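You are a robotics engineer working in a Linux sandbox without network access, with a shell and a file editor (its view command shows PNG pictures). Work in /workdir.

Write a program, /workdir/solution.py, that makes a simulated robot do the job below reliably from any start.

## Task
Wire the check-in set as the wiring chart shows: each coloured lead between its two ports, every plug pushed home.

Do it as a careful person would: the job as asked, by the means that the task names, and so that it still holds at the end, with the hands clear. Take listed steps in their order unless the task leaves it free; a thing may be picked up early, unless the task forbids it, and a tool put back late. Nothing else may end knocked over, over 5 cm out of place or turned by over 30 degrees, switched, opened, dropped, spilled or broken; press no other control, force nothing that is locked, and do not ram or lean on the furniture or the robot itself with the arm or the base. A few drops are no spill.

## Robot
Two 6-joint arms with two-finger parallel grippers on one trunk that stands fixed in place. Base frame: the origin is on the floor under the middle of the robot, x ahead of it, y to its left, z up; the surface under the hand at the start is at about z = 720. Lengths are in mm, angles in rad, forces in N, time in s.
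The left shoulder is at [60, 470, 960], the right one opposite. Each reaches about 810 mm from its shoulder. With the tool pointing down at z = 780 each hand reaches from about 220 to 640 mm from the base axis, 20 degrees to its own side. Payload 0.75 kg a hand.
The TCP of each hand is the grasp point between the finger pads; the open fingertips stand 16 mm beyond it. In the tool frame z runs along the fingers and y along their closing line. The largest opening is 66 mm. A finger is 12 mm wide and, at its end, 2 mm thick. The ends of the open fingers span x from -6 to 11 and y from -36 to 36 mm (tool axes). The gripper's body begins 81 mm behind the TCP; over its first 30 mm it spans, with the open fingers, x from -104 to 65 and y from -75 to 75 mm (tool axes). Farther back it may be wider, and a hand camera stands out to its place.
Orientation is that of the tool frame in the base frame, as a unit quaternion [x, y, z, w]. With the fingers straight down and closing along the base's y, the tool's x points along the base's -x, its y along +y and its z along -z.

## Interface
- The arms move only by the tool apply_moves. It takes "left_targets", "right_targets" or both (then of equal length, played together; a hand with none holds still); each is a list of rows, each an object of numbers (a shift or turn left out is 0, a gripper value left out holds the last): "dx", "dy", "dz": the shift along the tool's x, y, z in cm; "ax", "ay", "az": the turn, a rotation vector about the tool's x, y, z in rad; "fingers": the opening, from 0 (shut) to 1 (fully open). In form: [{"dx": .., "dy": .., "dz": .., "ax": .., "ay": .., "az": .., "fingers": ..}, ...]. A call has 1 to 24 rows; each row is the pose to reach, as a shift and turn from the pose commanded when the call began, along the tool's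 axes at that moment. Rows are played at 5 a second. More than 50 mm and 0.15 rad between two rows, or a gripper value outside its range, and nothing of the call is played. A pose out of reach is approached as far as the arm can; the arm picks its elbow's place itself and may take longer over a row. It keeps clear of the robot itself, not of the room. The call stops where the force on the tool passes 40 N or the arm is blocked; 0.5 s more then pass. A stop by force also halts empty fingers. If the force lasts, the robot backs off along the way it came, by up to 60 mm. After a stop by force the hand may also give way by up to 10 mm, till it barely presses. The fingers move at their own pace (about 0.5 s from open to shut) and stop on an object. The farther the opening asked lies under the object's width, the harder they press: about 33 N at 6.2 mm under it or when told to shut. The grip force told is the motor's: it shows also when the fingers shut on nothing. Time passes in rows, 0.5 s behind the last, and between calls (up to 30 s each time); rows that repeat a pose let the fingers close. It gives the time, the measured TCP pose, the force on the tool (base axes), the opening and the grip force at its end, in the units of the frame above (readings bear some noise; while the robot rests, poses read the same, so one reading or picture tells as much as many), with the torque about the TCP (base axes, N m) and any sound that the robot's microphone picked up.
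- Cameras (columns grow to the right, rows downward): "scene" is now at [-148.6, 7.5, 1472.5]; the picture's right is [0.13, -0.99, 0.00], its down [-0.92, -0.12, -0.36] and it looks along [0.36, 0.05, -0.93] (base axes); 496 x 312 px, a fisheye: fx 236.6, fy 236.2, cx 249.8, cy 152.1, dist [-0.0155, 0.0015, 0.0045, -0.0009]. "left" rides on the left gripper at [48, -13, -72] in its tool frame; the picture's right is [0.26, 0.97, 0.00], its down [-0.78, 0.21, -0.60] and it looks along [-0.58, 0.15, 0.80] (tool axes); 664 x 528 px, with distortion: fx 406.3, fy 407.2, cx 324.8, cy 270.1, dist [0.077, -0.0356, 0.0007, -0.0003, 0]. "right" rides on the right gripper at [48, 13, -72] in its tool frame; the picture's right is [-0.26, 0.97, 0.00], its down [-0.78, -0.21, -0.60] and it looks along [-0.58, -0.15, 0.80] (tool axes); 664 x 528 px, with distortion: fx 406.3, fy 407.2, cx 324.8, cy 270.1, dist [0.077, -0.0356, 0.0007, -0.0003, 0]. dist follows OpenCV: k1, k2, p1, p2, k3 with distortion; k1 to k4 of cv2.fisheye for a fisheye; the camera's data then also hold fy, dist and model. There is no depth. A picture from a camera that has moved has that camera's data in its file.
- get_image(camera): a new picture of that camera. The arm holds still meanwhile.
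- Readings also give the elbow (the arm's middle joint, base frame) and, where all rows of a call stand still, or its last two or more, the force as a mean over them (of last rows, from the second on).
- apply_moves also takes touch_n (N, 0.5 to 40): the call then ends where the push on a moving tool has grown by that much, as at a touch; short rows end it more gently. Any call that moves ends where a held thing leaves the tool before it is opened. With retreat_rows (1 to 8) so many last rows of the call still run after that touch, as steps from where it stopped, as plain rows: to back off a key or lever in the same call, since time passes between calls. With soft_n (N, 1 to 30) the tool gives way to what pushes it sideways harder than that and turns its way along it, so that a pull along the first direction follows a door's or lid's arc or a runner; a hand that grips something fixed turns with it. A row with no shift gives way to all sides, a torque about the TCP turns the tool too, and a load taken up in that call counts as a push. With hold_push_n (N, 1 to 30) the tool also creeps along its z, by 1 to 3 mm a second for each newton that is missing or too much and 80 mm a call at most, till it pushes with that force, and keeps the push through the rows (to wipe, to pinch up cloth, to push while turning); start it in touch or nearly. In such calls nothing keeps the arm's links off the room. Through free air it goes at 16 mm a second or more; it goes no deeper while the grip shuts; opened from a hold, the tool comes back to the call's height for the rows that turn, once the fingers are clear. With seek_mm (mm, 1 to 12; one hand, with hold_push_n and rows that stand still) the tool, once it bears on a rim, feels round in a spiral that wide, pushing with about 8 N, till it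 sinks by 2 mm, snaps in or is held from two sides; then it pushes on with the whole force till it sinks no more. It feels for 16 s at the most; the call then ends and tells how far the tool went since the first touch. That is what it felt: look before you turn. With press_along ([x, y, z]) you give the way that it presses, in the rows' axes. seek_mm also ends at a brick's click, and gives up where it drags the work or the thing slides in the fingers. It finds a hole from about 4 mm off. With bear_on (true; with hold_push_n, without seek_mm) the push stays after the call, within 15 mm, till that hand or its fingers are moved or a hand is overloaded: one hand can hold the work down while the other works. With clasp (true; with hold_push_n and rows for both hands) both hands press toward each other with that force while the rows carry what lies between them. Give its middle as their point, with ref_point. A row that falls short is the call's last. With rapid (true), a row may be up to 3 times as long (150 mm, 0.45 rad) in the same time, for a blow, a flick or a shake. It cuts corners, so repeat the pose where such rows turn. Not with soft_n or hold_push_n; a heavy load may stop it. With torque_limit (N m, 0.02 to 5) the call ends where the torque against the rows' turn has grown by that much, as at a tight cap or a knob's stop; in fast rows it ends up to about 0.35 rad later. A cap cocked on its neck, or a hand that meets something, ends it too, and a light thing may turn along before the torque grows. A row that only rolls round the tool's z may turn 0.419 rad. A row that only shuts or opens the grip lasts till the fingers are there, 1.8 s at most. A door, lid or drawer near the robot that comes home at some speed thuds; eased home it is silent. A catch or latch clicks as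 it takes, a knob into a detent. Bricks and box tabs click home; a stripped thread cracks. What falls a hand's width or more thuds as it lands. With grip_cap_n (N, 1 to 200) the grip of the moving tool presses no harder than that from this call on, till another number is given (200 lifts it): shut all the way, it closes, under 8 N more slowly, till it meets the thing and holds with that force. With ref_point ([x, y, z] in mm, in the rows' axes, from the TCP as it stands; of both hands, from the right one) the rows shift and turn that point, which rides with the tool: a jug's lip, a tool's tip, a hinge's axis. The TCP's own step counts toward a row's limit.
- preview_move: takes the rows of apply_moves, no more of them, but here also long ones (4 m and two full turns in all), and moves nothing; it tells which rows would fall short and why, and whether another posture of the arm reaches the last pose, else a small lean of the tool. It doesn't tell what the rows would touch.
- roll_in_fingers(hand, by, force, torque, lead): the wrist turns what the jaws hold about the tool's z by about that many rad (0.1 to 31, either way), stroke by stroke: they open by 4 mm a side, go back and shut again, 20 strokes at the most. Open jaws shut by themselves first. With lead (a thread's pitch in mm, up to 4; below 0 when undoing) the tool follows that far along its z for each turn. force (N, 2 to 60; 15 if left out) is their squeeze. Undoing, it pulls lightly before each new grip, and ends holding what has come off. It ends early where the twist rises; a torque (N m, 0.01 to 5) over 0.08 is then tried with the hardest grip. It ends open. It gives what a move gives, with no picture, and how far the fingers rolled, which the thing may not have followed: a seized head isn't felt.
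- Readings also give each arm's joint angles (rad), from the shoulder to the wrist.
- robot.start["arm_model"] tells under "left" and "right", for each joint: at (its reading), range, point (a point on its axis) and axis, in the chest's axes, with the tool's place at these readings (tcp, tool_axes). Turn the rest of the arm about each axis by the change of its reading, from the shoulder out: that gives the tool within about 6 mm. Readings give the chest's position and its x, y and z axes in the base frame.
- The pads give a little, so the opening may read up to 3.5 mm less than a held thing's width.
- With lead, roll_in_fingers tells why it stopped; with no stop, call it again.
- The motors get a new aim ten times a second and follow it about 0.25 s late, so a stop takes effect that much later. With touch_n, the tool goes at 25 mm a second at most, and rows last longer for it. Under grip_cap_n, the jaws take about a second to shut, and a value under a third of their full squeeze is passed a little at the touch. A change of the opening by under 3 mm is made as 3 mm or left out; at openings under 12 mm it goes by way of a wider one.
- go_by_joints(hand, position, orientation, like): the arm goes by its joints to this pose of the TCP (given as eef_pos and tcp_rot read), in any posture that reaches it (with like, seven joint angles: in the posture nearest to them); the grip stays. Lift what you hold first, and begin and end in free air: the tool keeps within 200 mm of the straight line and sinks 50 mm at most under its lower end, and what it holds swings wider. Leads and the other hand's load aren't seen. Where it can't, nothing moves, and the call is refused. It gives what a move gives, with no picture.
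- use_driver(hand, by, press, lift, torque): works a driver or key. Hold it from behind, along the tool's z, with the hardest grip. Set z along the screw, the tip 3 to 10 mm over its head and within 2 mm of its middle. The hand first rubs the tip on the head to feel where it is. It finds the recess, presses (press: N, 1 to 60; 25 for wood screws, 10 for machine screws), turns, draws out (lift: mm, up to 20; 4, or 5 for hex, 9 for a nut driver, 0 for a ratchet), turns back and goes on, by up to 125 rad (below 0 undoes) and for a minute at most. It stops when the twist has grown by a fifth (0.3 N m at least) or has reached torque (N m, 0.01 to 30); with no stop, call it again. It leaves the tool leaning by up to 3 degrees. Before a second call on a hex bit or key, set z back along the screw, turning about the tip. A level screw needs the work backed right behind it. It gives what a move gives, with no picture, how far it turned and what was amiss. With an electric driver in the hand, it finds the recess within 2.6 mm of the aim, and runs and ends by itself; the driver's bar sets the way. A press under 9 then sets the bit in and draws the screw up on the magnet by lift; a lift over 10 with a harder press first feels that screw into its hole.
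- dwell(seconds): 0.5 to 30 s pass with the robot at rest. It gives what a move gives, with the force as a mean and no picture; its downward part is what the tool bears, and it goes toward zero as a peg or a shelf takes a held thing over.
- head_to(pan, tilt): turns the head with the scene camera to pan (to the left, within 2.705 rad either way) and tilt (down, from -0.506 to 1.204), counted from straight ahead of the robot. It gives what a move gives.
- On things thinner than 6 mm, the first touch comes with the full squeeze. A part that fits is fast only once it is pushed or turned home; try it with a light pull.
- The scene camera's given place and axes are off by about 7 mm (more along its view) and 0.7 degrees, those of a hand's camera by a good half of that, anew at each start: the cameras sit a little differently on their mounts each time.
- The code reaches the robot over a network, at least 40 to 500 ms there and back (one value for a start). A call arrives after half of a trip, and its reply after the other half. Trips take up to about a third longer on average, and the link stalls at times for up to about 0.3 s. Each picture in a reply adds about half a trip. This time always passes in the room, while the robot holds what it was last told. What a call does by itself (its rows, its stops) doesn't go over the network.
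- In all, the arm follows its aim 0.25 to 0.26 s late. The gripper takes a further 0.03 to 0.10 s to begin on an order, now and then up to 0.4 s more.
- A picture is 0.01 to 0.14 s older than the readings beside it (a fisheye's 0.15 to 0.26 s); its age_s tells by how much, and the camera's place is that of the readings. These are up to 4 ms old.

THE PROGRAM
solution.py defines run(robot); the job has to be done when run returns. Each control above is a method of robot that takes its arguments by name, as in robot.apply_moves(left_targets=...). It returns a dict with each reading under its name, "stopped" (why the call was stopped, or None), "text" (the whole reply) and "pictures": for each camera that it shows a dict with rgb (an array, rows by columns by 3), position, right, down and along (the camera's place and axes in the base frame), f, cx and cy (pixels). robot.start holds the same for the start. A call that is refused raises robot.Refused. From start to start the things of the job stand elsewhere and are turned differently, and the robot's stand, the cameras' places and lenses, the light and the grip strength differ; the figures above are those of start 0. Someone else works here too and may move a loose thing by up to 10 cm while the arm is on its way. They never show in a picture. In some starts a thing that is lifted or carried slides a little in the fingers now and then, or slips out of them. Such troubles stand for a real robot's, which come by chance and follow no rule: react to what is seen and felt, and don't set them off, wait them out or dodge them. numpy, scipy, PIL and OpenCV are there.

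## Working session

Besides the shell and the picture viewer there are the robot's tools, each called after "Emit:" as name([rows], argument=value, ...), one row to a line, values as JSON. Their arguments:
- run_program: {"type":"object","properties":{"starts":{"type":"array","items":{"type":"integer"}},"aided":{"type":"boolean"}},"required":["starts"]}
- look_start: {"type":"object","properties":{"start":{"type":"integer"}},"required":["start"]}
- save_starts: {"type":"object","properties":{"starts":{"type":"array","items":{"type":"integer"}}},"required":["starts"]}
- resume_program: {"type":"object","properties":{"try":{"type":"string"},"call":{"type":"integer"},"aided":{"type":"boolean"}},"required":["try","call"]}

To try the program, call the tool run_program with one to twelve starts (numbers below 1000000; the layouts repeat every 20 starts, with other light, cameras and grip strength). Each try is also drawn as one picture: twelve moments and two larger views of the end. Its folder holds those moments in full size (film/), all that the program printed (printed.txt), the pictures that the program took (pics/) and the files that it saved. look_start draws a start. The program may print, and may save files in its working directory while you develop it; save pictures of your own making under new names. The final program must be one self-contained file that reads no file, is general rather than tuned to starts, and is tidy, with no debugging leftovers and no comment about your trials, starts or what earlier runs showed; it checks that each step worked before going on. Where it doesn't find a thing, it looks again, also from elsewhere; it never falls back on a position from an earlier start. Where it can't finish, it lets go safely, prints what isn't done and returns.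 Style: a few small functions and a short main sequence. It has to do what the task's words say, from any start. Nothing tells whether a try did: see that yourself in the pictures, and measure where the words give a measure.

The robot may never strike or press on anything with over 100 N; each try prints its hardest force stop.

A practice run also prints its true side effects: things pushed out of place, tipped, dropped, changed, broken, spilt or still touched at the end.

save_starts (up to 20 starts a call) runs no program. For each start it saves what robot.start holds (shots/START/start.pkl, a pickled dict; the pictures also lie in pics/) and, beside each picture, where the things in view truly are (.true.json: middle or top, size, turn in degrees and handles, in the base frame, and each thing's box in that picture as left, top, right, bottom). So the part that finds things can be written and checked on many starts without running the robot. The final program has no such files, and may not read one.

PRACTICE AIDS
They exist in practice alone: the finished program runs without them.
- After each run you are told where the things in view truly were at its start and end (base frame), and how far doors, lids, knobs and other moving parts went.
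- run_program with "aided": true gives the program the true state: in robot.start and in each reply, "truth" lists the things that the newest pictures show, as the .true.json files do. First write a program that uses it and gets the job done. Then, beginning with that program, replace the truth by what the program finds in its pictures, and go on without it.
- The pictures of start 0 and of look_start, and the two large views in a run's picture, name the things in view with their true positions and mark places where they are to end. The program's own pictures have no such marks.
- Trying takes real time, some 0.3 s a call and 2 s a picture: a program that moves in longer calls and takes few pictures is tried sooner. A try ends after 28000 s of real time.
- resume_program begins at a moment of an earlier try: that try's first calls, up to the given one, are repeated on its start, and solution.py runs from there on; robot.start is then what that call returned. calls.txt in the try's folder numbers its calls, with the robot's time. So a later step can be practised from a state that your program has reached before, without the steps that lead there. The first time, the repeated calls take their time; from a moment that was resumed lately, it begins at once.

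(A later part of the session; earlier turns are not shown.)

View /workdir/tmp/a.png

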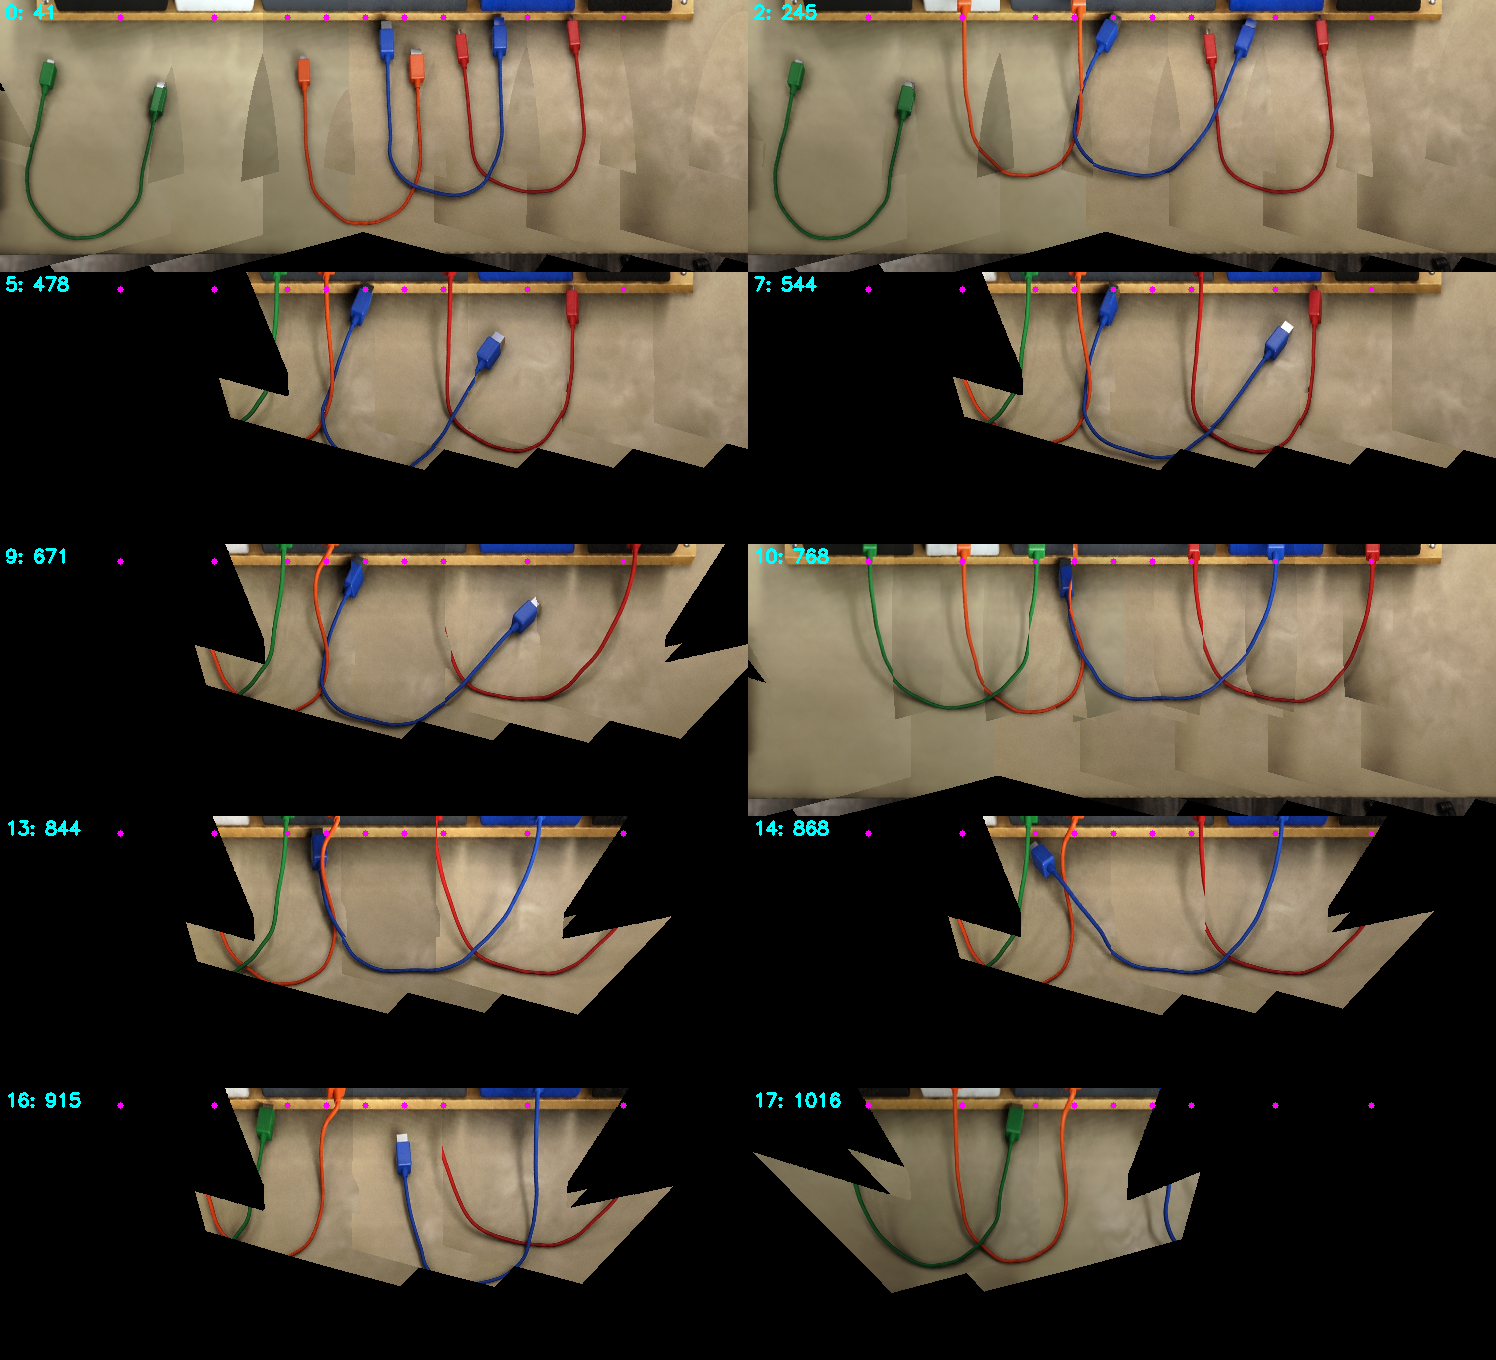

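```bash
cd /workdir && wc -l src/* && cat src/a_head.py src/b_geom.py src/c_view.py
```

```text
   48 src/a_head.py
   48 src/b_geom.py
  113 src/c_view.py
   74 src/d_models.py
  134 src/e_arm.py
  207 src/f_plug.py
  157 src/g_hand.py
  322 src/h_hold.py
  168 src/i_job.py
 1271 total
"""Wire the check-in set: plug each coloured lead into the two ports that the chart gives it.

All poses are 4x4 matrices in the frame of the set: x runs into the boxes from their port
faces, y to the left from the computer's middle port, z up from the table. Lengths are in mm.
"""
import copy
from collections import Counter, namedtuple
from itertools import product

import cv2
import numpy as np
from scipy.ndimage import map_coordinates
from scipy.optimize import linear_sum_assignment
from scipy.spatial.transform import Rotation

Kind = namedtuple("Kind", "width height length nose_width nose_height nose_length")
USB_C = Kind(14.0, 11.0, 26.0, 8.4, 2.6, 6.0)
USB_A = Kind(16.9, 11.0, 27.8, 12.0, 4.5, 8.0)
LAN = Kind(15.9, 15.0, 25.8, 11.7, 8.0, 12.0)
DC = Kind(12.9, 12.0, 27.8, 5.5, 5.5, 8.0)
Port = namedtuple("Port", "y kind")
PORTS = {
    "PRINTER": Port(288.5, USB_C),
    "KEY WRITER": Port(178.1, USB_C),
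    "USB 1": Port(92.0, USB_A),
    "USB 2": Port(46.0, USB_A),
    "LAN 1": Port(0.0, LAN),
    "LAN 2": Port(-46.0, LAN),
    "DC IN": Port(-92.0, DC),
    "DOOR LOCKS": Port(-190.0, LAN),
    "POWER": Port(-304.0, DC),
}
CHART = {
    "green": ("USB 1", "PRINTER"),
    "orange": ("USB 2", "KEY WRITER"),
    "blue": ("LAN 2", "DOOR LOCKS"),
    "red": ("DC IN", "POWER"),
}
LEADS = {port: colour for colour, ports in CHART.items() for port in ports}
PORT_Z = 41.0
BEZEL = (26.3, 22.3)
HOLE_PLAY = 1.0
BOX_SIDES = ((361.5, 1, 42), (235.8, -1, 22), (-260.6, 1, 22), (-359.6, -1, 42))  # y, way it faces, height
BLUE_BOX = ((-2, -255, 10), (90, -128, 72))
TABLE_Z = 720.0

STICKING = np.array([5.5, 15, 9, 3, 3.5, 5]) / 1000  # rad that each joint's aim runs ahead before it follows
STIFFNESS = np.array([80, 80, 80, 50, 60, 30]) * 1000.0  # N mm per rad, of each joint

# ---------------------------------------------------------------- geometry

def pose(shift=(0, 0, 0), turn=(0, 0, 0)):
    matrix = np.eye(4)
    matrix[:3, :3] = cv2.Rodrigues(np.array(turn, float))[0]
    matrix[:3, 3] = shift
    return matrix


def inverse(matrix):
    return np.linalg.inv(matrix)


def vector(matrix):
    """Shift and rotation vector of a pose."""
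    return np.r_[matrix[:3, 3], Rotation.from_matrix(matrix[:3, :3]).as_rotvec()]


def nudged(matrix, step):
    """A pose moved by a shift and a rotation vector along its own axes."""
    return matrix @ pose(step[:3], step[3:6])


def apply(matrix, points):
    return np.asarray(points, float) @ matrix[:3, :3].T + matrix[:3, 3]


def unit(vectors):
    return vectors / (np.linalg.norm(vectors, axis=-1, keepdims=True) + 1e-12)


def jacobian(function, x):
    base = function(x)
    return base, np.array([(function(x + 1e-4 * e) - base) / 1e-4 for e in np.eye(len(x))]).T


def stroke(a, b, count, margin=0.12):
    """Edge samples along a line, each a point and a second one just ahead of it."""
    a, b = np.array(a, float), np.array(b, float)
    points = a + np.linspace(margin, 1 - margin, count)[:, None] * (b - a)
    return np.stack([points, points + 0.2 * unit(b - a)], axis=1)



def hand_pose(position, yaw=0.0, pitch=0.0):
    """The tool with its fingers down, leaning forward by pitch and turned by yaw."""
    return pose(position, (0, 0, yaw)) @ pose(turn=(0, np.pi - pitch, 0))

# ---------------------------------------------------------------- pictures

class View:
    """One picture of a hand camera. Points are in the camera's frame."""

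    def __init__(self, picture):
        self.rgb = picture["rgb"].astype(np.float32)
        self.lens = np.array([[picture["f"], 0, picture["cx"]], [0, picture["fy"], picture["cy"]], [0, 0, 1]])
        self.dist = np.array(picture["dist"], float)
        self.clear = np.zeros(self.rgb.shape[:2], np.uint8)
        self.clear[4:-4, 4:-4] = 1

    def project(self, points):
        k1, k2, p1, p2 = self.dist[:4]
        depth = np.maximum(points[..., 2], 1.0)
        x, y = points[..., 0] / depth, points[..., 1] / depth
        r2 = np.minimum(x * x + y * y, 1.6)
        gain = 1 + k1 * r2 + k2 * r2 * r2
        u = x * gain + 2 * p1 * x * y + p2 * (r2 + 2 * x * x)
        v = y * gain + 2 * p2 * x * y + p1 * (r2 + 2 * y * y)
        return np.stack([u, v], axis=-1) * np.diag(self.lens)[:2] + self.lens[:2, 2]

    def rays(self, pixels):
        flat = cv2.undistortPoints(np.array(pixels, float).reshape(-1, 1, 2), self.lens, self.dist)[:, 0]
        return np.c_[flat, np.ones(len(flat))]

    def cover(self, bodies, margin):
        """A mask of what these convex bodies cover, each given by its corners."""
        mask = np.zeros_like(self.clear)
        for corners in bodies:
            if corners[:, 2].min() > 5:
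                hull = cv2.convexHull(np.clip(self.project(corners), -5000, 5000).round().astype(np.int32))
                cv2.fillConvexPoly(mask, hull, 1)
                cv2.polylines(mask, [hull], True, 1, 2 * margin + 1)
        return mask

    def without(self, bodies):
        """The same view, with what lies behind these bodies marked as hidden."""
        view = copy.copy(self)
        view.clear = self.clear * (1 - self.cover(bodies, 4))
        return view

    def normals(self, edges):
        """Where edge samples lie in the picture, and the direction to their right."""
        pixels = self.project(edges)
        along = unit(pixels[:, 1] - pixels[:, 0])
        return pixels[:, 0], np.c_[-along[:, 1], along[:, 0]]


def sample(image, pixels, order=1):
    return map_coordinates(image, [pixels[..., 1], pixels[..., 0]], order=order)


def rises(field, pixels, normals, reach):
    """The steepest rise of the field along each normal: how far off it is, and how steep."""
    steps = np.arange(-reach - 1, reach + 1.01, 0.5)
    values = sample(field, pixels[:, None] + steps[:, None] * normals[:, None])
    slope = values[:, 3:] - values[:, :-3]
    middle = (steps[3:] + steps[:-3]) / 2
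    peak = (slope * (1 - 0.3 * (middle / reach) ** 2))[:, 1:-1].argmax(axis=1) + 1
    before, top, after = (slope[np.arange(len(peak)), peak + k] for k in (-1, 0, 1))
    offset = np.clip(0.25 * (before - after) / np.minimum(before - 2 * top + after, -1e-6), -0.5, 0.5)
    return middle[peak] + offset, np.where((top >= before) & (top >= after), top / 1.5, 0)


Fit = namedtuple("Fit", "step spread seen matched")


def fit_edges(view, field, place, edges, prior, reaches, floor, start):
    """Find the step for which the edges, put in the camera's frame by place(step), lie on rises
    of the field. edges(matrix) gives their samples; the field is higher to their right."""
    size = len(prior)
    weight = np.diag(np.r_[np.zeros(size), 8.0])
    weight[:size, :size] = inverse(prior)
    x = np.r_[start, 0.0]
    for reach in reaches:
        samples = edges(place(x[:size]))
        pixels, normals = view.normals(apply(place(x[:size]), samples))
        offsets, steep = rises(field, pixels, normals, reach)
        found = pixels + offsets[:, None] * normals
        seen = sample(view.clear, pixels, 0) > 0
        usable = seen & (sample(view.clear, found, 0) > 0) & (steep > floor)

        def misses(y):
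            gaps = view.project(apply(place(y[:size]), samples[:, 0])) - found
            return (gaps * normals).sum(axis=1) - y[size]  # the last unknown: bright areas bloom

        for scale in (reach / 2, reach / 4, reach / 6):
            miss, slopes = jacobian(misses, x)
            trust = usable / (1 + (miss / max(scale, 0.4)) ** 2) / max(scale, 0.6) ** 2
            information = (slopes.T * trust) @ slopes + weight
            x = x - np.linalg.solve(information, slopes.T @ (trust * miss) + weight @ x)
    return Fit(x[:size], inverse(information)[:size, :size], seen, usable & (abs(misses(x)) < 1.2))


def best_shift(view, field, edges, reach, cap):
    """The shift in pixels that lays the most edge samples on rises of the field."""
    pixels, normals = view.normals(edges)
    smooth = cv2.GaussianBlur(field, (0, 0), 1.2)
    slope_v, slope_u = (g * view.clear for g in np.gradient(smooth))
    grid = np.stack(np.meshgrid(*[np.arange(-reach, reach + 1, 1.5)] * 2), axis=-1).reshape(-1, 2)
    at = pixels + grid[:, None]
    rise = sample(slope_u, at, 0) * normals[:, 0] + sample(slope_v, at, 0) * normals[:, 1]
    score = np.clip(rise / cap, -0.5, 1).sum(axis=1) * (1 - 0.15 * (grid ** 2).sum(axis=1) / reach ** 2)
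    return grid[score.argmax()]


def step_for_shift(view, place, points, shift, prior):
    """The likeliest step that moves these points by so many pixels."""
    slopes = jacobian(lambda x: view.project(apply(place(x), points)).mean(axis=0), np.zeros(len(prior)))[1]
    return prior @ slopes.T @ np.linalg.solve(slopes @ prior @ slopes.T + 0.1 * np.eye(2), shift)
```

```bash
cd /workdir && cat src/d_models.py src/e_arm.py
```

```text
# ---------------------------------------------------------------- the fingers and the ports

FINGER = np.array([[-4.1, 0, -9], [-0.6, 0, 16], [10, 0, 16], [14.7, 11.5, -9]])  # outline, tool frame


def finger_points(points, opening, side):
    return (points + [0, opening / 2, 0]) * [1, side, 1]


def finger_edges(opening):
    outlines = finger_points(FINGER, opening, 1), finger_points(FINGER, opening, -1)[::-1]
    return np.concatenate([stroke(line[k + 1], line[k], count) for line in outlines
                           for k, count in enumerate((14, 8, 14))])


def finger_bodies(mount, opening):
    """Corners of both fingers in the camera's frame, first the one on the camera's side."""
    body = np.r_[FINGER[1:], [[-38, 11, -59], [-38, 150, -59], [-12, 62, -48], [22, 32, -48]]]
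    near = np.sign(mount[1, 3])
    return [apply(inverse(mount), finger_points(body, opening, side)) for side in (near, -near)]


def frame_edges(y, width, height, bright_inside):
    corners = [(0, y + a * width / 2, PORT_Z + b * height / 2) for a, b in ((1, 1), (-1, 1), (-1, -1), (1, -1))]
    corners = corners if bright_inside else corners[::-1]
    return np.concatenate([stroke(a, b, int(2 + np.linalg.norm(np.subtract(a, b)) / 4), 0.2)
                           for a, b in zip(corners, corners[1:] + corners[:1])])


def port_edges(name):
    port = PORTS[name]
    kind = port.kind
    if kind == DC:
        angle = np.linspace(0, 2 * np.pi, 12, endpoint=False)[:, None] + [0, 0.02]
        radius = (kind.nose_width + HOLE_PLAY) / 2
        hole = np.stack([0 * angle, port.y + radius * np.sin(angle), PORT_Z + radius * np.cos(angle)], axis=-1)
    else:
        hole = frame_edges(port.y, kind.nose_width + HOLE_PLAY, kind.nose_height + HOLE_PLAY, False)
    if name == "KEY WRITER":
        return hole
    return np.concatenate([hole, frame_edges(port.y, *BEZEL, True)])


PORT_EDGES = np.concatenate([port_edges(name) for name in PORTS])


def set_edges(camera_y):
    """Edge samples of the ports, and of those sides of the black boxes that stand out from the camera's place."""
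    sides = [stroke(*[(2.7, y, 14.5), (2.7, y, top)][::-way], int(top / 2) - 5, 0)
             for y, way, top in BOX_SIDES if way * (y - camera_y) > 0]
    return np.concatenate([PORT_EDGES, *sides])


def find_bezels(view):
    """Corners of the white four-sided plates with a dark hole in their middle."""
    white = cv2.GaussianBlur(view.rgb.min(axis=2), (0, 0), 0.7)
    plates = []
    for level in range(50, 240, 15):
        outlines, links = cv2.findContours((white > level).astype(np.uint8), cv2.RETR_CCOMP, cv2.CHAIN_APPROX_NONE)
        for hole, link in zip(outlines, links[0] if outlines else []):
            rim = outlines[link[3]]
            area = cv2.contourArea(rim) if link[3] >= 0 and len(hole) > 8 else 0
            if area < 300 or not 0.02 < cv2.contourArea(hole) / area < 0.3:
                continue
            hull = cv2.convexHull(rim)
            corners = cv2.approxPolyDP(hull, 0.04 * cv2.arcLength(hull, True), True)[:, 0]
            middle = hole[:, 0].mean(axis=0)
            if (len(corners) == 4 and area > 0.93 * cv2.contourArea(hull) and cv2.contourArea(corners) > 0.85 * area
                    and np.linalg.norm(middle - corners.mean(axis=0)) < 0.1 * area ** 0.5
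                    and all(np.linalg.norm(middle - other.mean(axis=0)) > 6 for other in plates)):
                plates.append(corners.astype(float))
    return plates


# ---------------------------------------------------------------- the arms

class Chain:
    """The joints of one arm, in the base frame, as its readings tell them."""

    def __init__(self, start, side):
        model = start["arm_model"][side]
        self.used = [k for k, (low, high) in enumerate(model["range"]) if high > low]
        self.zero, self.axes, self.points, self.limits = (
            np.array(model[key], float)[self.used] for key in ("at", "axis", "point", "range"))
        self.chest = pose(start["chest position"], Rotation.from_matrix(np.array(start["chest axes"]).T).as_rotvec())
        self.tool = pose(model["tcp"], Rotation.from_matrix(np.array(model["tool_axes"]).T).as_rotvec())

    def forward(self, angles):
        matrix = self.chest
        for axis, point, turn in zip(self.axes, self.points, angles - self.zero):
            joint = pose(turn=unit(axis) * turn)
            joint[:3, 3] = point - joint[:3, :3] @ point
            matrix = matrix @ joint
        return matrix @ self.tool

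    def solve(self, target, angles):
        scale = np.r_[1, 1, 1, 200, 200, 200]
        for _ in range(30):
            miss, slopes = jacobian(lambda a: vector(inverse(target) @ self.forward(a)) * scale, angles)
            if np.linalg.norm(miss) < 0.01:
                break
            step = np.linalg.solve(slopes.T @ slopes + np.eye(6), slopes.T @ miss)
            angles = angles - step / max(1, abs(step).max() / 0.3)
        return angles


def camera_pose(picture):
    axes = np.array([picture["right"], picture["down"], picture["along"]]).T
    return pose(picture["position"], Rotation.from_matrix(axes).as_rotvec())


class Tracker:
    """Where an arm's tool truly is in the set's frame. A Kalman filter, fed by pictures of the
    ports, holds the set's place (x, y, turn), six joint offsets and six local leftovers."""

    LOCAL = np.r_[[1.5] * 3, [0.005] * 3]

    def __init__(self, chain, mount):
        self.chain, self.mount = chain, mount
        self.state = np.r_[500.0, -70.0, np.zeros(13)]
        self.spread = np.diag(np.r_[60, 70, 0.04, 0.015, 0.008, 0.008, 0.04, 0.04, 0.04, self.LOCAL] ** 2)
        self.last = None

    def base(self, state):
        return pose((state[0], state[1], TABLE_Z), (0, 0, state[2]))

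    def tool(self, angles, state=None):
        state = self.state if state is None else state
        return nudged(inverse(self.base(state)) @ self.chain.forward(angles + state[3:9]), state[9:])

    def angles_for(self, tool, angles):
        target = self.base(self.state) @ tool @ inverse(pose(self.state[9:12], self.state[12:]))
        return self.chain.solve(target, angles + self.state[3:9]) - self.state[3:9]

    def expect(self, angles):
        """The camera's expected pose, its slopes by the state, and its spread."""
        if self.last is not None:
            keep = np.r_[np.ones(9), np.full(6, 0.96 * np.exp(-np.linalg.norm(angles - self.last) / 0.5))]
            self.state = self.state * keep
            self.spread = self.spread * np.outer(keep, keep) + np.diag(
                np.r_[np.full(9, 1e-8), (1 - keep[9:] ** 2) * self.LOCAL ** 2])
        self.last = angles
        camera = self.tool(angles) @ self.mount
        slopes = jacobian(lambda s: vector(inverse(camera) @ self.tool(angles, s) @ self.mount), self.state)[1]
        return camera, slopes, slopes @ self.spread @ slopes.T

    def update(self, view, angles):
        """Correct the state by the ports in view; tells how many edge samples agreed."""
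        camera, slopes, prior = self.expect(angles)
        edges = set_edges(camera[1, 3])
        near = apply(inverse(camera), edges[:, 0])
        edges = edges[(near[:, 2] > 40) & (near[:, 2] < 420) & (sample(view.clear, view.project(near), 0) > 0)]
        if len(edges) < 10:
            return 0
        field = view.rgb[..., :2].mean(axis=2)

        def place(step):
            return inverse(nudged(camera, step))

        sway = jacobian(lambda x: view.project(apply(place(x), edges[:, 0])).mean(axis=0), np.zeros(6))[1]
        reach = np.clip(3.5 * np.trace(sway @ prior @ sway.T) ** 0.5, 9, 36)
        shift = best_shift(view, field, apply(inverse(camera), edges), reach, 12)
        start = step_for_shift(view, place, edges[:, 0], shift, prior)
        fit = fit_edges(view, field, place, lambda _: edges, prior, (6, 4, 2), 6, start)
        if fit.matched.sum() < max(10, 0.45 * fit.seen.sum()):
            return 0
        gain = self.spread @ slopes.T @ inverse(prior)
        self.state = self.state + gain @ fit.step
        self.spread = self.spread - gain @ (prior - fit.spread) @ gain.T
        return fit.matched.sum()

    def acquire(self, view, angles):
        """Find the set anew: try each plate in view as each port, and keep the best reading."""
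        camera, slopes, prior = self.expect(angles)
        field = view.rgb.min(axis=2)

        def place(step):
            return inverse(nudged(camera, step))

        tries = []
        for corners in find_bezels(view):
            for port in PORTS.values():
                plate = np.array([(0, port.y + a * BEZEL[0] / 2, PORT_Z + b * BEZEL[1] / 2)
                                  for a in (1, -1) for b in (1, -1)])
                expected = view.project(apply(inverse(camera), plate))
                order = (unit(expected - expected.mean(axis=0)) @ unit(corners - corners.mean(axis=0)).T).argmax(axis=1)
                step = np.zeros(6)
                for _ in range(5):
                    miss, rate = jacobian(lambda x: (view.project(apply(place(x), plate)) - corners[order]).ravel(), step)
                    step = prior @ rate.T @ np.linalg.solve(rate @ prior @ rate.T + np.eye(8), rate @ step - miss)
                    step /= max(1, (step @ np.linalg.solve(prior, step)) ** 0.5 / 6)
                if step @ np.linalg.solve(prior, step) < 25:
                    fit = fit_edges(view, field, place, lambda _: PORT_EDGES, prior, (8, 8, 6, 4, 2), 6, step)
                    tries.append((2 * fit.matched.sum() - fit.seen.sum(), fit.step))
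        tries.sort(key=lambda entry: -entry[0])
        if not tries or tries[0][0] < 50:
            return False
        score, step = tries[0]
        if any(other > 0.8 * score for other, moved in tries if np.linalg.norm(moved[:3] - step[:3]) > 25):
            return False
        goal, origin = nudged(camera, step), self.state
        for _ in range(4):
            miss, rate = jacobian(lambda s: vector(inverse(goal) @ self.tool(angles, s) @ self.mount), self.state)
            self.state = origin + self.spread @ rate.T @ np.linalg.solve(
                rate @ self.spread @ rate.T, rate @ (self.state - origin) - miss)
        return self.update(view, angles) > 0
```

```bash
cd /workdir && cat src/f_plug.py src/g_hand.py
```

```text
# ---------------------------------------------------------------- the plugs
# A plug's frame lies in the middle of its body's front face, with x along the nose.

ROUNDING = 1.9
BOOT = (3.95, 2.75, 9.0)  # radius at the body, radius at the cord, length
TINTS = {"green": (-0.7, 1, -0.3), "orange": (1, -0.9, -0.3), "blue": (-0.7, -0.3, 1), "red": (1, -1.1, 0)}
LYING = (4, 4, 0.6, 0.02, 0.03, 0.15)  # how far a plug on the table may be off a guess
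FLAGS = {"green": 1, "blue": 2, "orange": 4, "red": 4}  # bits of a colour map; orange and red look alike
ROOMY = 5.0  # mm between the fingers and other cords that are ample
Plug = namedtuple("Plug", "colour kind pose quality")


def box_corners(low, high):
    return np.array([(x, y, z) for x in (low[0], high[0]) for y in (low[1], high[1]) for z in (low[2], high[2])])


def body_corners(kind, inset=0.0):
    half = np.array([0, kind.width, kind.height]) / 2
    return box_corners(-half - (kind.length, 0, 0) + inset, half - inset)


def boot_points(kind, extra=0.0):
    angle = np.linspace(0, 2 * np.pi, 10, endpoint=False)
    return np.array([(-kind.length - back, radius * np.cos(a), radius * np.sin(a))
                     for back, radius in ((0, BOOT[0]), (BOOT[2] + extra, BOOT[1])) for a in angle])


def plug_bodies(kind, in_camera, cord=8.0):
    """A plug's body, nose and boot with a piece of the cord, in the camera's frame."""
    half = np.array([0, kind.nose_width, kind.nose_height]) / 2
    nose = box_corners(-half, half + (kind.nose_length, 0, 0))
    return [apply(in_camera, part) for part in (body_corners(kind), nose, boot_points(kind, cord))]


def outline(kind, in_camera):
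    """Edge samples round the plug's body and along its boot, as the camera sees them."""
    corners = apply(in_camera, body_corners(kind, ROUNDING))
    flat = (corners[:, :2] / corners[:, 2:]).astype(np.float32)
    ring = corners[cv2.convexHull(flat, returnPoints=False)[:, 0]]
    strokes = []
    for a, b in zip(ring, np.roll(ring, -1, axis=0)):
        out = -ROUNDING * unit(np.cross(a, b))
        strokes.append(stroke(a + out, b + out, int(np.clip(np.linalg.norm(np.cross(b - a, unit(a))), 5, 14)), 0.05))
    body = np.concatenate(strokes)
    boot = apply(in_camera, boot_points(kind, 6) * [1, 1.3, 1.3])
    shade = cv2.convexHull((boot[:, :2] / boot[:, 2:]).astype(np.float32))
    strokes = [body[[cv2.pointPolygonTest(shade, tuple(p[:2] / p[2]), False) < 0 for p in body[:, 0]]]]
    root, end = apply(in_camera, [(-kind.length, 0, 0), (-kind.length - BOOT[2], 0, 0)])
    across = unit(np.cross(root, end))
    sides = np.concatenate([stroke(root - BOOT[0] * across, end - BOOT[1] * across, 6),
                            stroke(end + BOOT[1] * across, root + BOOT[0] * across, 6)])
    full = apply(in_camera, body_corners(kind))
    shade = cv2.convexHull((full[:, :2] / full[:, 2:]).astype(np.float32))
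    strokes.append(sides[[cv2.pointPolygonTest(shade, tuple(p[:2] / p[2]), False) < 0 for p in sides[:, 0]]])
    return apply(inverse(in_camera), np.concatenate(strokes))


def tint(view, colour):
    return view.rgb @ np.float32(TINTS[colour])


def fit_plug(view, colour, kind, in_camera, spread, reach):
    """Fit a plug's outline near a pose in the camera's frame; spread is how far it may be off."""
    field, prior = tint(view, colour), np.diag(np.square(spread))

    def place(step):
        return nudged(in_camera, step)

    edges = outline(kind, in_camera)
    shift = best_shift(view, field, apply(in_camera, edges), reach, 8)
    start = step_for_shift(view, place, edges[:, 0], shift, prior)
    return fit_edges(view, field, place, lambda matrix: outline(kind, matrix), prior, (10, 6, 4, 2), 3, start)


def closed(mask, size):
    return cv2.morphologyEx(mask, cv2.MORPH_CLOSE, np.ones((size, size)))


class Table:
    """What one picture shows of the leads on the table in front of the board."""

    GRID = np.stack([*np.mgrid[-300:-2, -520:480], np.full((298, 1000), 6)], axis=-1).astype(float)

    def __init__(self, view, camera):
        self.view, self.to_camera = view, inverse(camera)
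        self.pixels = view.project(apply(self.to_camera, self.GRID)).astype(np.float32)
        shown = self.from_above(view.clear) > 0
        grey = np.median(self.from_above(view.rgb)[shown][::10], axis=0) if shown.sum() > 500 else np.ones(3)
        self.rgb = cv2.GaussianBlur(view.rgb, (0, 0), 1.0) * np.float32(grey.mean() / grey)
        red, green, blue = np.moveaxis(self.rgb / (self.rgb.max(axis=2, keepdims=True) + 40), 2, 0)
        blue_box = view.cover([apply(self.to_camera, box_corners(*BLUE_BOX))], 2)
        self.masks = {"green": view.clear * (green - red - 2 * np.maximum(blue - green, 0) > 0.12),
                      "blue": view.clear * (blue - np.maximum(red, green) > 0.2) * (1 - blue_box),
                      "orange": view.clear * (red - green - abs(green - blue) > 0.075)}
        self.leads = sum(FLAGS[colour] * mask for colour, mask in self.masks.items())

    def from_above(self, image):
        return cv2.remap(image, self.pixels, None, cv2.INTER_NEAREST)

    def plugs(self, ports):
        """The plugs in full view that belong in any of these ports."""
        found = []
        for colour, mask in self.masks.items():
            filled = closed(self.from_above(mask), 9) * closed(np.sign(self.from_above(self.leads)), 3)
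            thick = cv2.distanceTransform(filled, cv2.DIST_L2, 5)
            for _ in range(12):
                _, radius, _, (column, row) = cv2.minMaxLoc(thick)
                if radius < 4.8:
                    break
                cv2.circle(thick, (column, row), 16, 0, -1)
                found += self.plugs_at(colour, self.GRID[row, column], ports)
        return distinct(plug for plug in found if plug.quality > 0.5)

    def rough_pose(self, colour, spot):
        """The pose near this spot at which a plug's outline best follows the colour's mask."""
        kind, tries = LAN if colour == "blue" else USB_A, []
        scale = self.view.lens[0, 0] / apply(self.to_camera, spot)[2]
        grid = scale * np.mgrid[-8:9, -8:9].reshape(2, -1).T
        for yaw in np.arange(-12, 12) * np.pi / 12:
            guess = self.to_camera @ pose((*spot[:2], kind.height / 2), (0, 0, yaw)) @ pose((kind.length / 2, 0, 0))
            pixels, normals = self.view.normals(apply(guess, outline(kind, guess)))
            inside, outside = (sample(self.masks[colour], pixels + grid[:, None] + way * scale * normals, 0)
                               for way in (2.2, -2.0))
            score = (inside > outside).mean(axis=1)
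            tries.append((score.max(), grid[score.argmax()], guess))
        _, shift, guess = max(tries, key=lambda entry: entry[0])
        return nudged(guess, step_for_shift(self.view, lambda step: nudged(guess, step), [(-kind.length / 2, 0, 0)],
                                            shift, np.diag([99.0, 99, 0, 0, 0, 0])))

    def plugs_at(self, colour, spot, ports):
        """A fit at this spot for each kind of plug that it may be."""
        guess, plugs = self.rough_pose(colour, spot), []
        inside = self.view.cover([apply(guess, body_corners(DC, 2))], 0) > 0
        if colour == "orange" and inside.any():
            hue, saturation, _ = cv2.cvtColor(self.rgb, cv2.COLOR_RGB2HSV)[inside].T
            colour = "red" if np.median((hue[saturation >= np.median(saturation)] + 60) % 360) < 64.5 else colour
        kinds = {PORTS[port].kind for port in ports if LEADS[port] == colour}
        for kind, back in product(kinds, (0, 7)):  # a shiny nose may look like a part of the body
            start = guess @ pose((-back, 0, 0))
            fit = fit_plug(self.view, colour, kind, start, LYING, 3)
            in_camera = nudged(start, fit.step)
            corners = np.concatenate(plug_bodies(kind, in_camera, 2))
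            if sample(self.view.clear, self.view.project(corners), 0).all():
                plugs.append(Plug(colour, kind, inverse(self.to_camera) @ in_camera, fit.matched.mean()))
        return plugs


def distinct(plugs):
    """The best fit of each plug."""
    kept = []
    for plug in sorted(plugs, key=lambda plug: -plug.quality):
        if all(np.linalg.norm(middle(plug) - middle(other)) > 12 for other in kept):
            kept.append(plug)
    return kept


def middle(plug):
    return apply(plug.pose, (-plug.kind.length / 2, 0, 0))

def footing(plug):
    """A level frame on the table under a plug's face."""
    return pose((*plug.pose[:2, 3], 0), (0, 0, np.arctan2(plug.pose[1, 0], plug.pose[0, 0])))


def cords_round(sights):
    """Points near a plug, in its footing, that every picture shows in one and the same lead's colour.
    Each sight is a table and the plug as seen there."""
    cells = np.mgrid[-70:50:2, -46:47:2, 2:46:2].reshape(3, -1).T
    flags = np.full(len(cells), 255, np.uint8)
    for table, plug in sights:
        view, in_camera = table.view, table.to_camera @ plug.pose
        scale = int(view.lens[0, 0] / in_camera[2, 3]) + 1
        own = view.cover(plug_bodies(plug.kind, in_camera, 30), 2 * scale)
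        others = table.leads & ~(own * FLAGS[plug.colour])
        others = sum(cv2.dilate(cv2.medianBlur(others & flag, 5), np.ones((scale, scale))) for flag in set(FLAGS.values()))
        pixels = view.project(apply(table.to_camera @ footing(plug), cells))
        known = sample(view.clear * ((own == 0) | (others > 0)), pixels, 0) > 0
        flags[known] &= sample(others, pixels, 0)[known]
    return cells[(flags > 0) & (flags < 255)]


Landing = namedtuple("Landing", "along across height opening")


def landings(kind):
    """Where the fingertips may come down, measured from the grasp, each with its drawback in mm of room:
    astride the plug, astride its cord, shut before its nose, or shut just above it."""
    for along, play in product(range(-16, 37, 4), (16, 9)):
        yield Landing(along, 0, 0, kind.width + play), 0.05 * abs(along) + 0.7 * (along < 0) + 0.8 * (play < 16)
    for along in range(-42, -23, 6):
        yield Landing(along, 0, 0, 14), 3.2
    for across in range(-24, 25, 6):
        yield Landing(kind.length + kind.nose_length + 3, across, 0, 0), 2.4 + 0.03 * abs(across)
    for along, across in product((-12, -6, 0, 6), range(-12, 13, 4)):
        yield Landing(along, across, kind.height + 3, 0), 3.6 + 0.03 * np.hypot(along, across)


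def room(cords, kind, landing, top=np.inf):
    """How far the cords keep from the fingertips, and from the gap between them, on their way down."""
    passed = cords[(cords[:, 2] > landing.height - 3) & (cords[:, 2] < top), :2]
    gaps = abs(passed - (15.5 - kind.length + landing.along, landing.across)) - (6, landing.opening / 2 + 2)
    clear = np.linalg.norm(np.maximum(gaps, 0), axis=1).min(initial=ROOMY)
    if landing.height:
        return min(clear, room(cords, kind, Landing(0, 0, 0, kind.width + 6), landing.height + 3))
    return clear



class Arm:
    """One arm with its camera. The joints stick: each trails its aim by a lag that depends on
    the way it last moved, so the aims are led by these lags, which are learnt on the way."""

    def __init__(self, robot, side):
        self.robot, self.side = robot, side
        self.chain = Chain(robot.start, side)
        self.snapped = False
        self.read(robot.start)
        self.aim = self.angles.copy()
        self.lag = np.r_[np.zeros(6), STICKING]  # each joint's lag: its middle, and the part that the way adds
        self.lag_spread = np.diag(np.r_[np.full(6, 0.01), 0.25 * STICKING] ** 2)
        given = inverse(self.chain.forward(self.angles)) @ camera_pose(robot.start["pictures"][side])
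        self.tracker = Tracker(self.chain, given)

    def read(self, reply):
        angles = np.array(reply[f"{self.side}_joint angles"], float)[self.chain.used]
        place, slopes = jacobian(lambda a: self.chain.forward(a)[:3, 3], angles)
        self.angles = angles + np.linalg.pinv(slopes) @ (reply[f"{self.side}_eef_pos"] - place)
        self.opening = reply[f"{self.side}_width"]
        self.force = np.array(reply[f"{self.side}_contact_force"], float)
        self.stopped = reply.get("stopped")
        self.listen(reply)

    def listen(self, reply):
        self.snapped |= any(line.startswith("heard:") and "snap" in line for line in reply["text"].splitlines())

    @property
    def tool(self):
        return self.tracker.tool(self.angles)

    @property
    def camera(self):
        return self.tool @ self.tracker.mount

    def play(self, aims, opening=None, rapid=False):
        """Send joint aims as rows, with rows between where they lie far apart; tells whether all were played."""
        limit, queue = np.array([42, 0.13]) * (3 if rapid else 1), [self.aim]
        for aim in aims:
            step = vector(inverse(self.chain.forward(queue[-1])) @ self.chain.forward(aim))
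            count = int(max(np.linalg.norm(step.reshape(2, 3), axis=1) / limit)) + 1
            queue += list(np.linspace(queue[-1], aim, count + 1)[1:])
        for first in range(1, len(queue), 24):
            origin, rows = inverse(self.chain.forward(self.aim)), []
            for aim in queue[first:first + 24]:
                step = vector(origin @ self.chain.forward(aim)) * [0.1, 0.1, 0.1, 1, 1, 1]
                rows.append(dict(zip(("dx", "dy", "dz", "ax", "ay", "az"), step.tolist())))
                if opening is not None:
                    rows[-1]["fingers"] = min(1.0, opening / 66)
            self.read(self.robot.apply_moves(**{f"{self.side}_targets": rows}, rapid=rapid))
            self.aim = aim
            if self.stopped:
                self.aim = self.angles.copy()
                self.lag_spread[:6, :6] += 0.008 ** 2 * np.eye(6)
                return False
        self.aim = self.chain.solve(self.chain.forward(self.aim), self.angles)
        return True

    def lead(self, path):
        """Aims that draw the joints along a path of angles, and the way each joint moves last."""
        aims, aim, at, way = [], self.aim, self.angles, np.zeros(6)
        middle, half = self.lag[:6], self.lag[6:]
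        for angles in path:
            moves = abs(angles - at) > 0.0008
            way = np.where(moves, np.sign(angles - at), way)
            at = np.where(moves, angles, at)
            aim = np.where(moves, at + middle + way * half, np.clip(aim, at + middle - half, at + middle + half))
            aims.append(aim)
        return aims, way

    def learn_lag(self, before, way):
        way = way * (abs(self.angles - before) > 0.001)
        travel = np.linalg.norm(self.angles - before)
        self.lag_spread += np.diag(np.r_[np.full(6, 0.0003 + 0.008 * travel), (0.01 + 0.1 * travel) * STICKING] ** 2)
        slopes = jacobian(lambda a: self.chain.forward(a)[:3, 3], self.angles)[1]
        jitter = 0.004 * np.r_[-np.linalg.solve(slopes[:, :3], slopes[:, 3:]), np.eye(3)]  # turns about the TCP
        noise = np.diag(np.where(way, 0.001, 0.7 * STICKING) ** 2) + jitter @ jitter.T
        model = np.c_[np.eye(6), np.diag(way)]
        gain = self.lag_spread @ model.T @ inverse(model @ self.lag_spread @ model.T + noise)
        self.lag += gain @ (self.aim - self.angles - model @ self.lag)
        self.lag[6:] = np.clip(self.lag[6:], 0.4 * STICKING, 1.8 * STICKING)
        self.lag_spread -= gain @ model @ self.lag_spread

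    def path(self, goals, pace):
        """Joint angles along straight lines through the goals."""
        path, tool = [self.angles], self.tool
        for goal in goals:
            step = vector(inverse(tool) @ goal)
            count = int(max(np.linalg.norm(step[:3]) / pace, np.linalg.norm(step[3:]) / 0.08)) + 1
            for k in range(count):
                path.append(self.tracker.angles_for(nudged(tool, step * (k + 1) / count), path[-1]))
            tool = goal
        return path[1:]

    def move(self, *goals, opening=None, pace=25, free=True):
        before = self.angles
        path = self.path(goals, pace)
        if not self.reaches(goals[-1], path[-1]):
            return False
        aims, way = self.lead(path)
        done = self.play(aims + aims[-1:], opening)
        if done and free and abs(self.aim - self.angles).max() < 0.06:
            self.learn_lag(before, way)
        return done

    def settle(self, goal, within, rounds):
        """Correct the tool's place until the readings are at the goal."""
        for _ in range(rounds):
            if np.linalg.norm(self.tool[:3, 3] - goal[:3, 3]) < within or not self.move(goal):
                break

    def reaches(self, tool, angles):
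        low, high = self.chain.limits.T
        return all((low < angles) & (angles < high)) and abs(vector(inverse(tool) @ self.tracker.tool(angles))).max() < 0.5

    def ease(self, tool):
        """How far, in rad, the joints keep from the shoulder's limit and from singular postures at a pose."""
        angles = self.tracker.angles_for(tool, self.chain.zero)
        if not self.reaches(tool, angles):
            return -1.0
        return min(self.chain.limits[1, 1] - 0.03 - angles[1], angles[2] - 0.42, angles[4] - 0.22)

    def go(self, position, pitch=0.0, **options):
        """Move to a place in the base frame."""
        return self.move(inverse(self.tracker.base(self.tracker.state)) @ hand_pose(position, 0, pitch), **options)

    def park(self):
        self.go((340, 380 if self.side == "left" else -380, 1000), opening=66, pace=40)

    def grip(self, opening):
        return any(self.play([self.aim] * 4, opening) for _ in range(3))

    def picture(self):
        reply = self.robot.get_image(camera=self.side)
        self.listen(reply)
        return View(reply["pictures"][self.side])

    def fingers(self):
        return finger_bodies(self.tracker.mount, self.opening)

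    def calibrate(self):
        """Find the camera's true pose on the tool from the outline of the open fingers."""
        view = self.picture()
        field, edges, given = view.rgb.max(axis=2), finger_edges(self.opening), self.tracker.mount
        prior = np.diag(np.r_[4, 4, 7, [0.004] * 3] ** 2)

        def place(step):
            return inverse(nudged(given, step))

        shift = best_shift(view, field, apply(inverse(given), edges), 45, 6)
        start = step_for_shift(view, place, edges[:, 0], shift, prior)
        fit = fit_edges(view, field, place, lambda _: edges, prior, (25, 16, 8, 4, 2), 4, start)
        if fit.matched.mean() > 0.6:
            self.tracker.mount = nudged(given, fit.step)
        return fit.matched.mean() > 0.6
```

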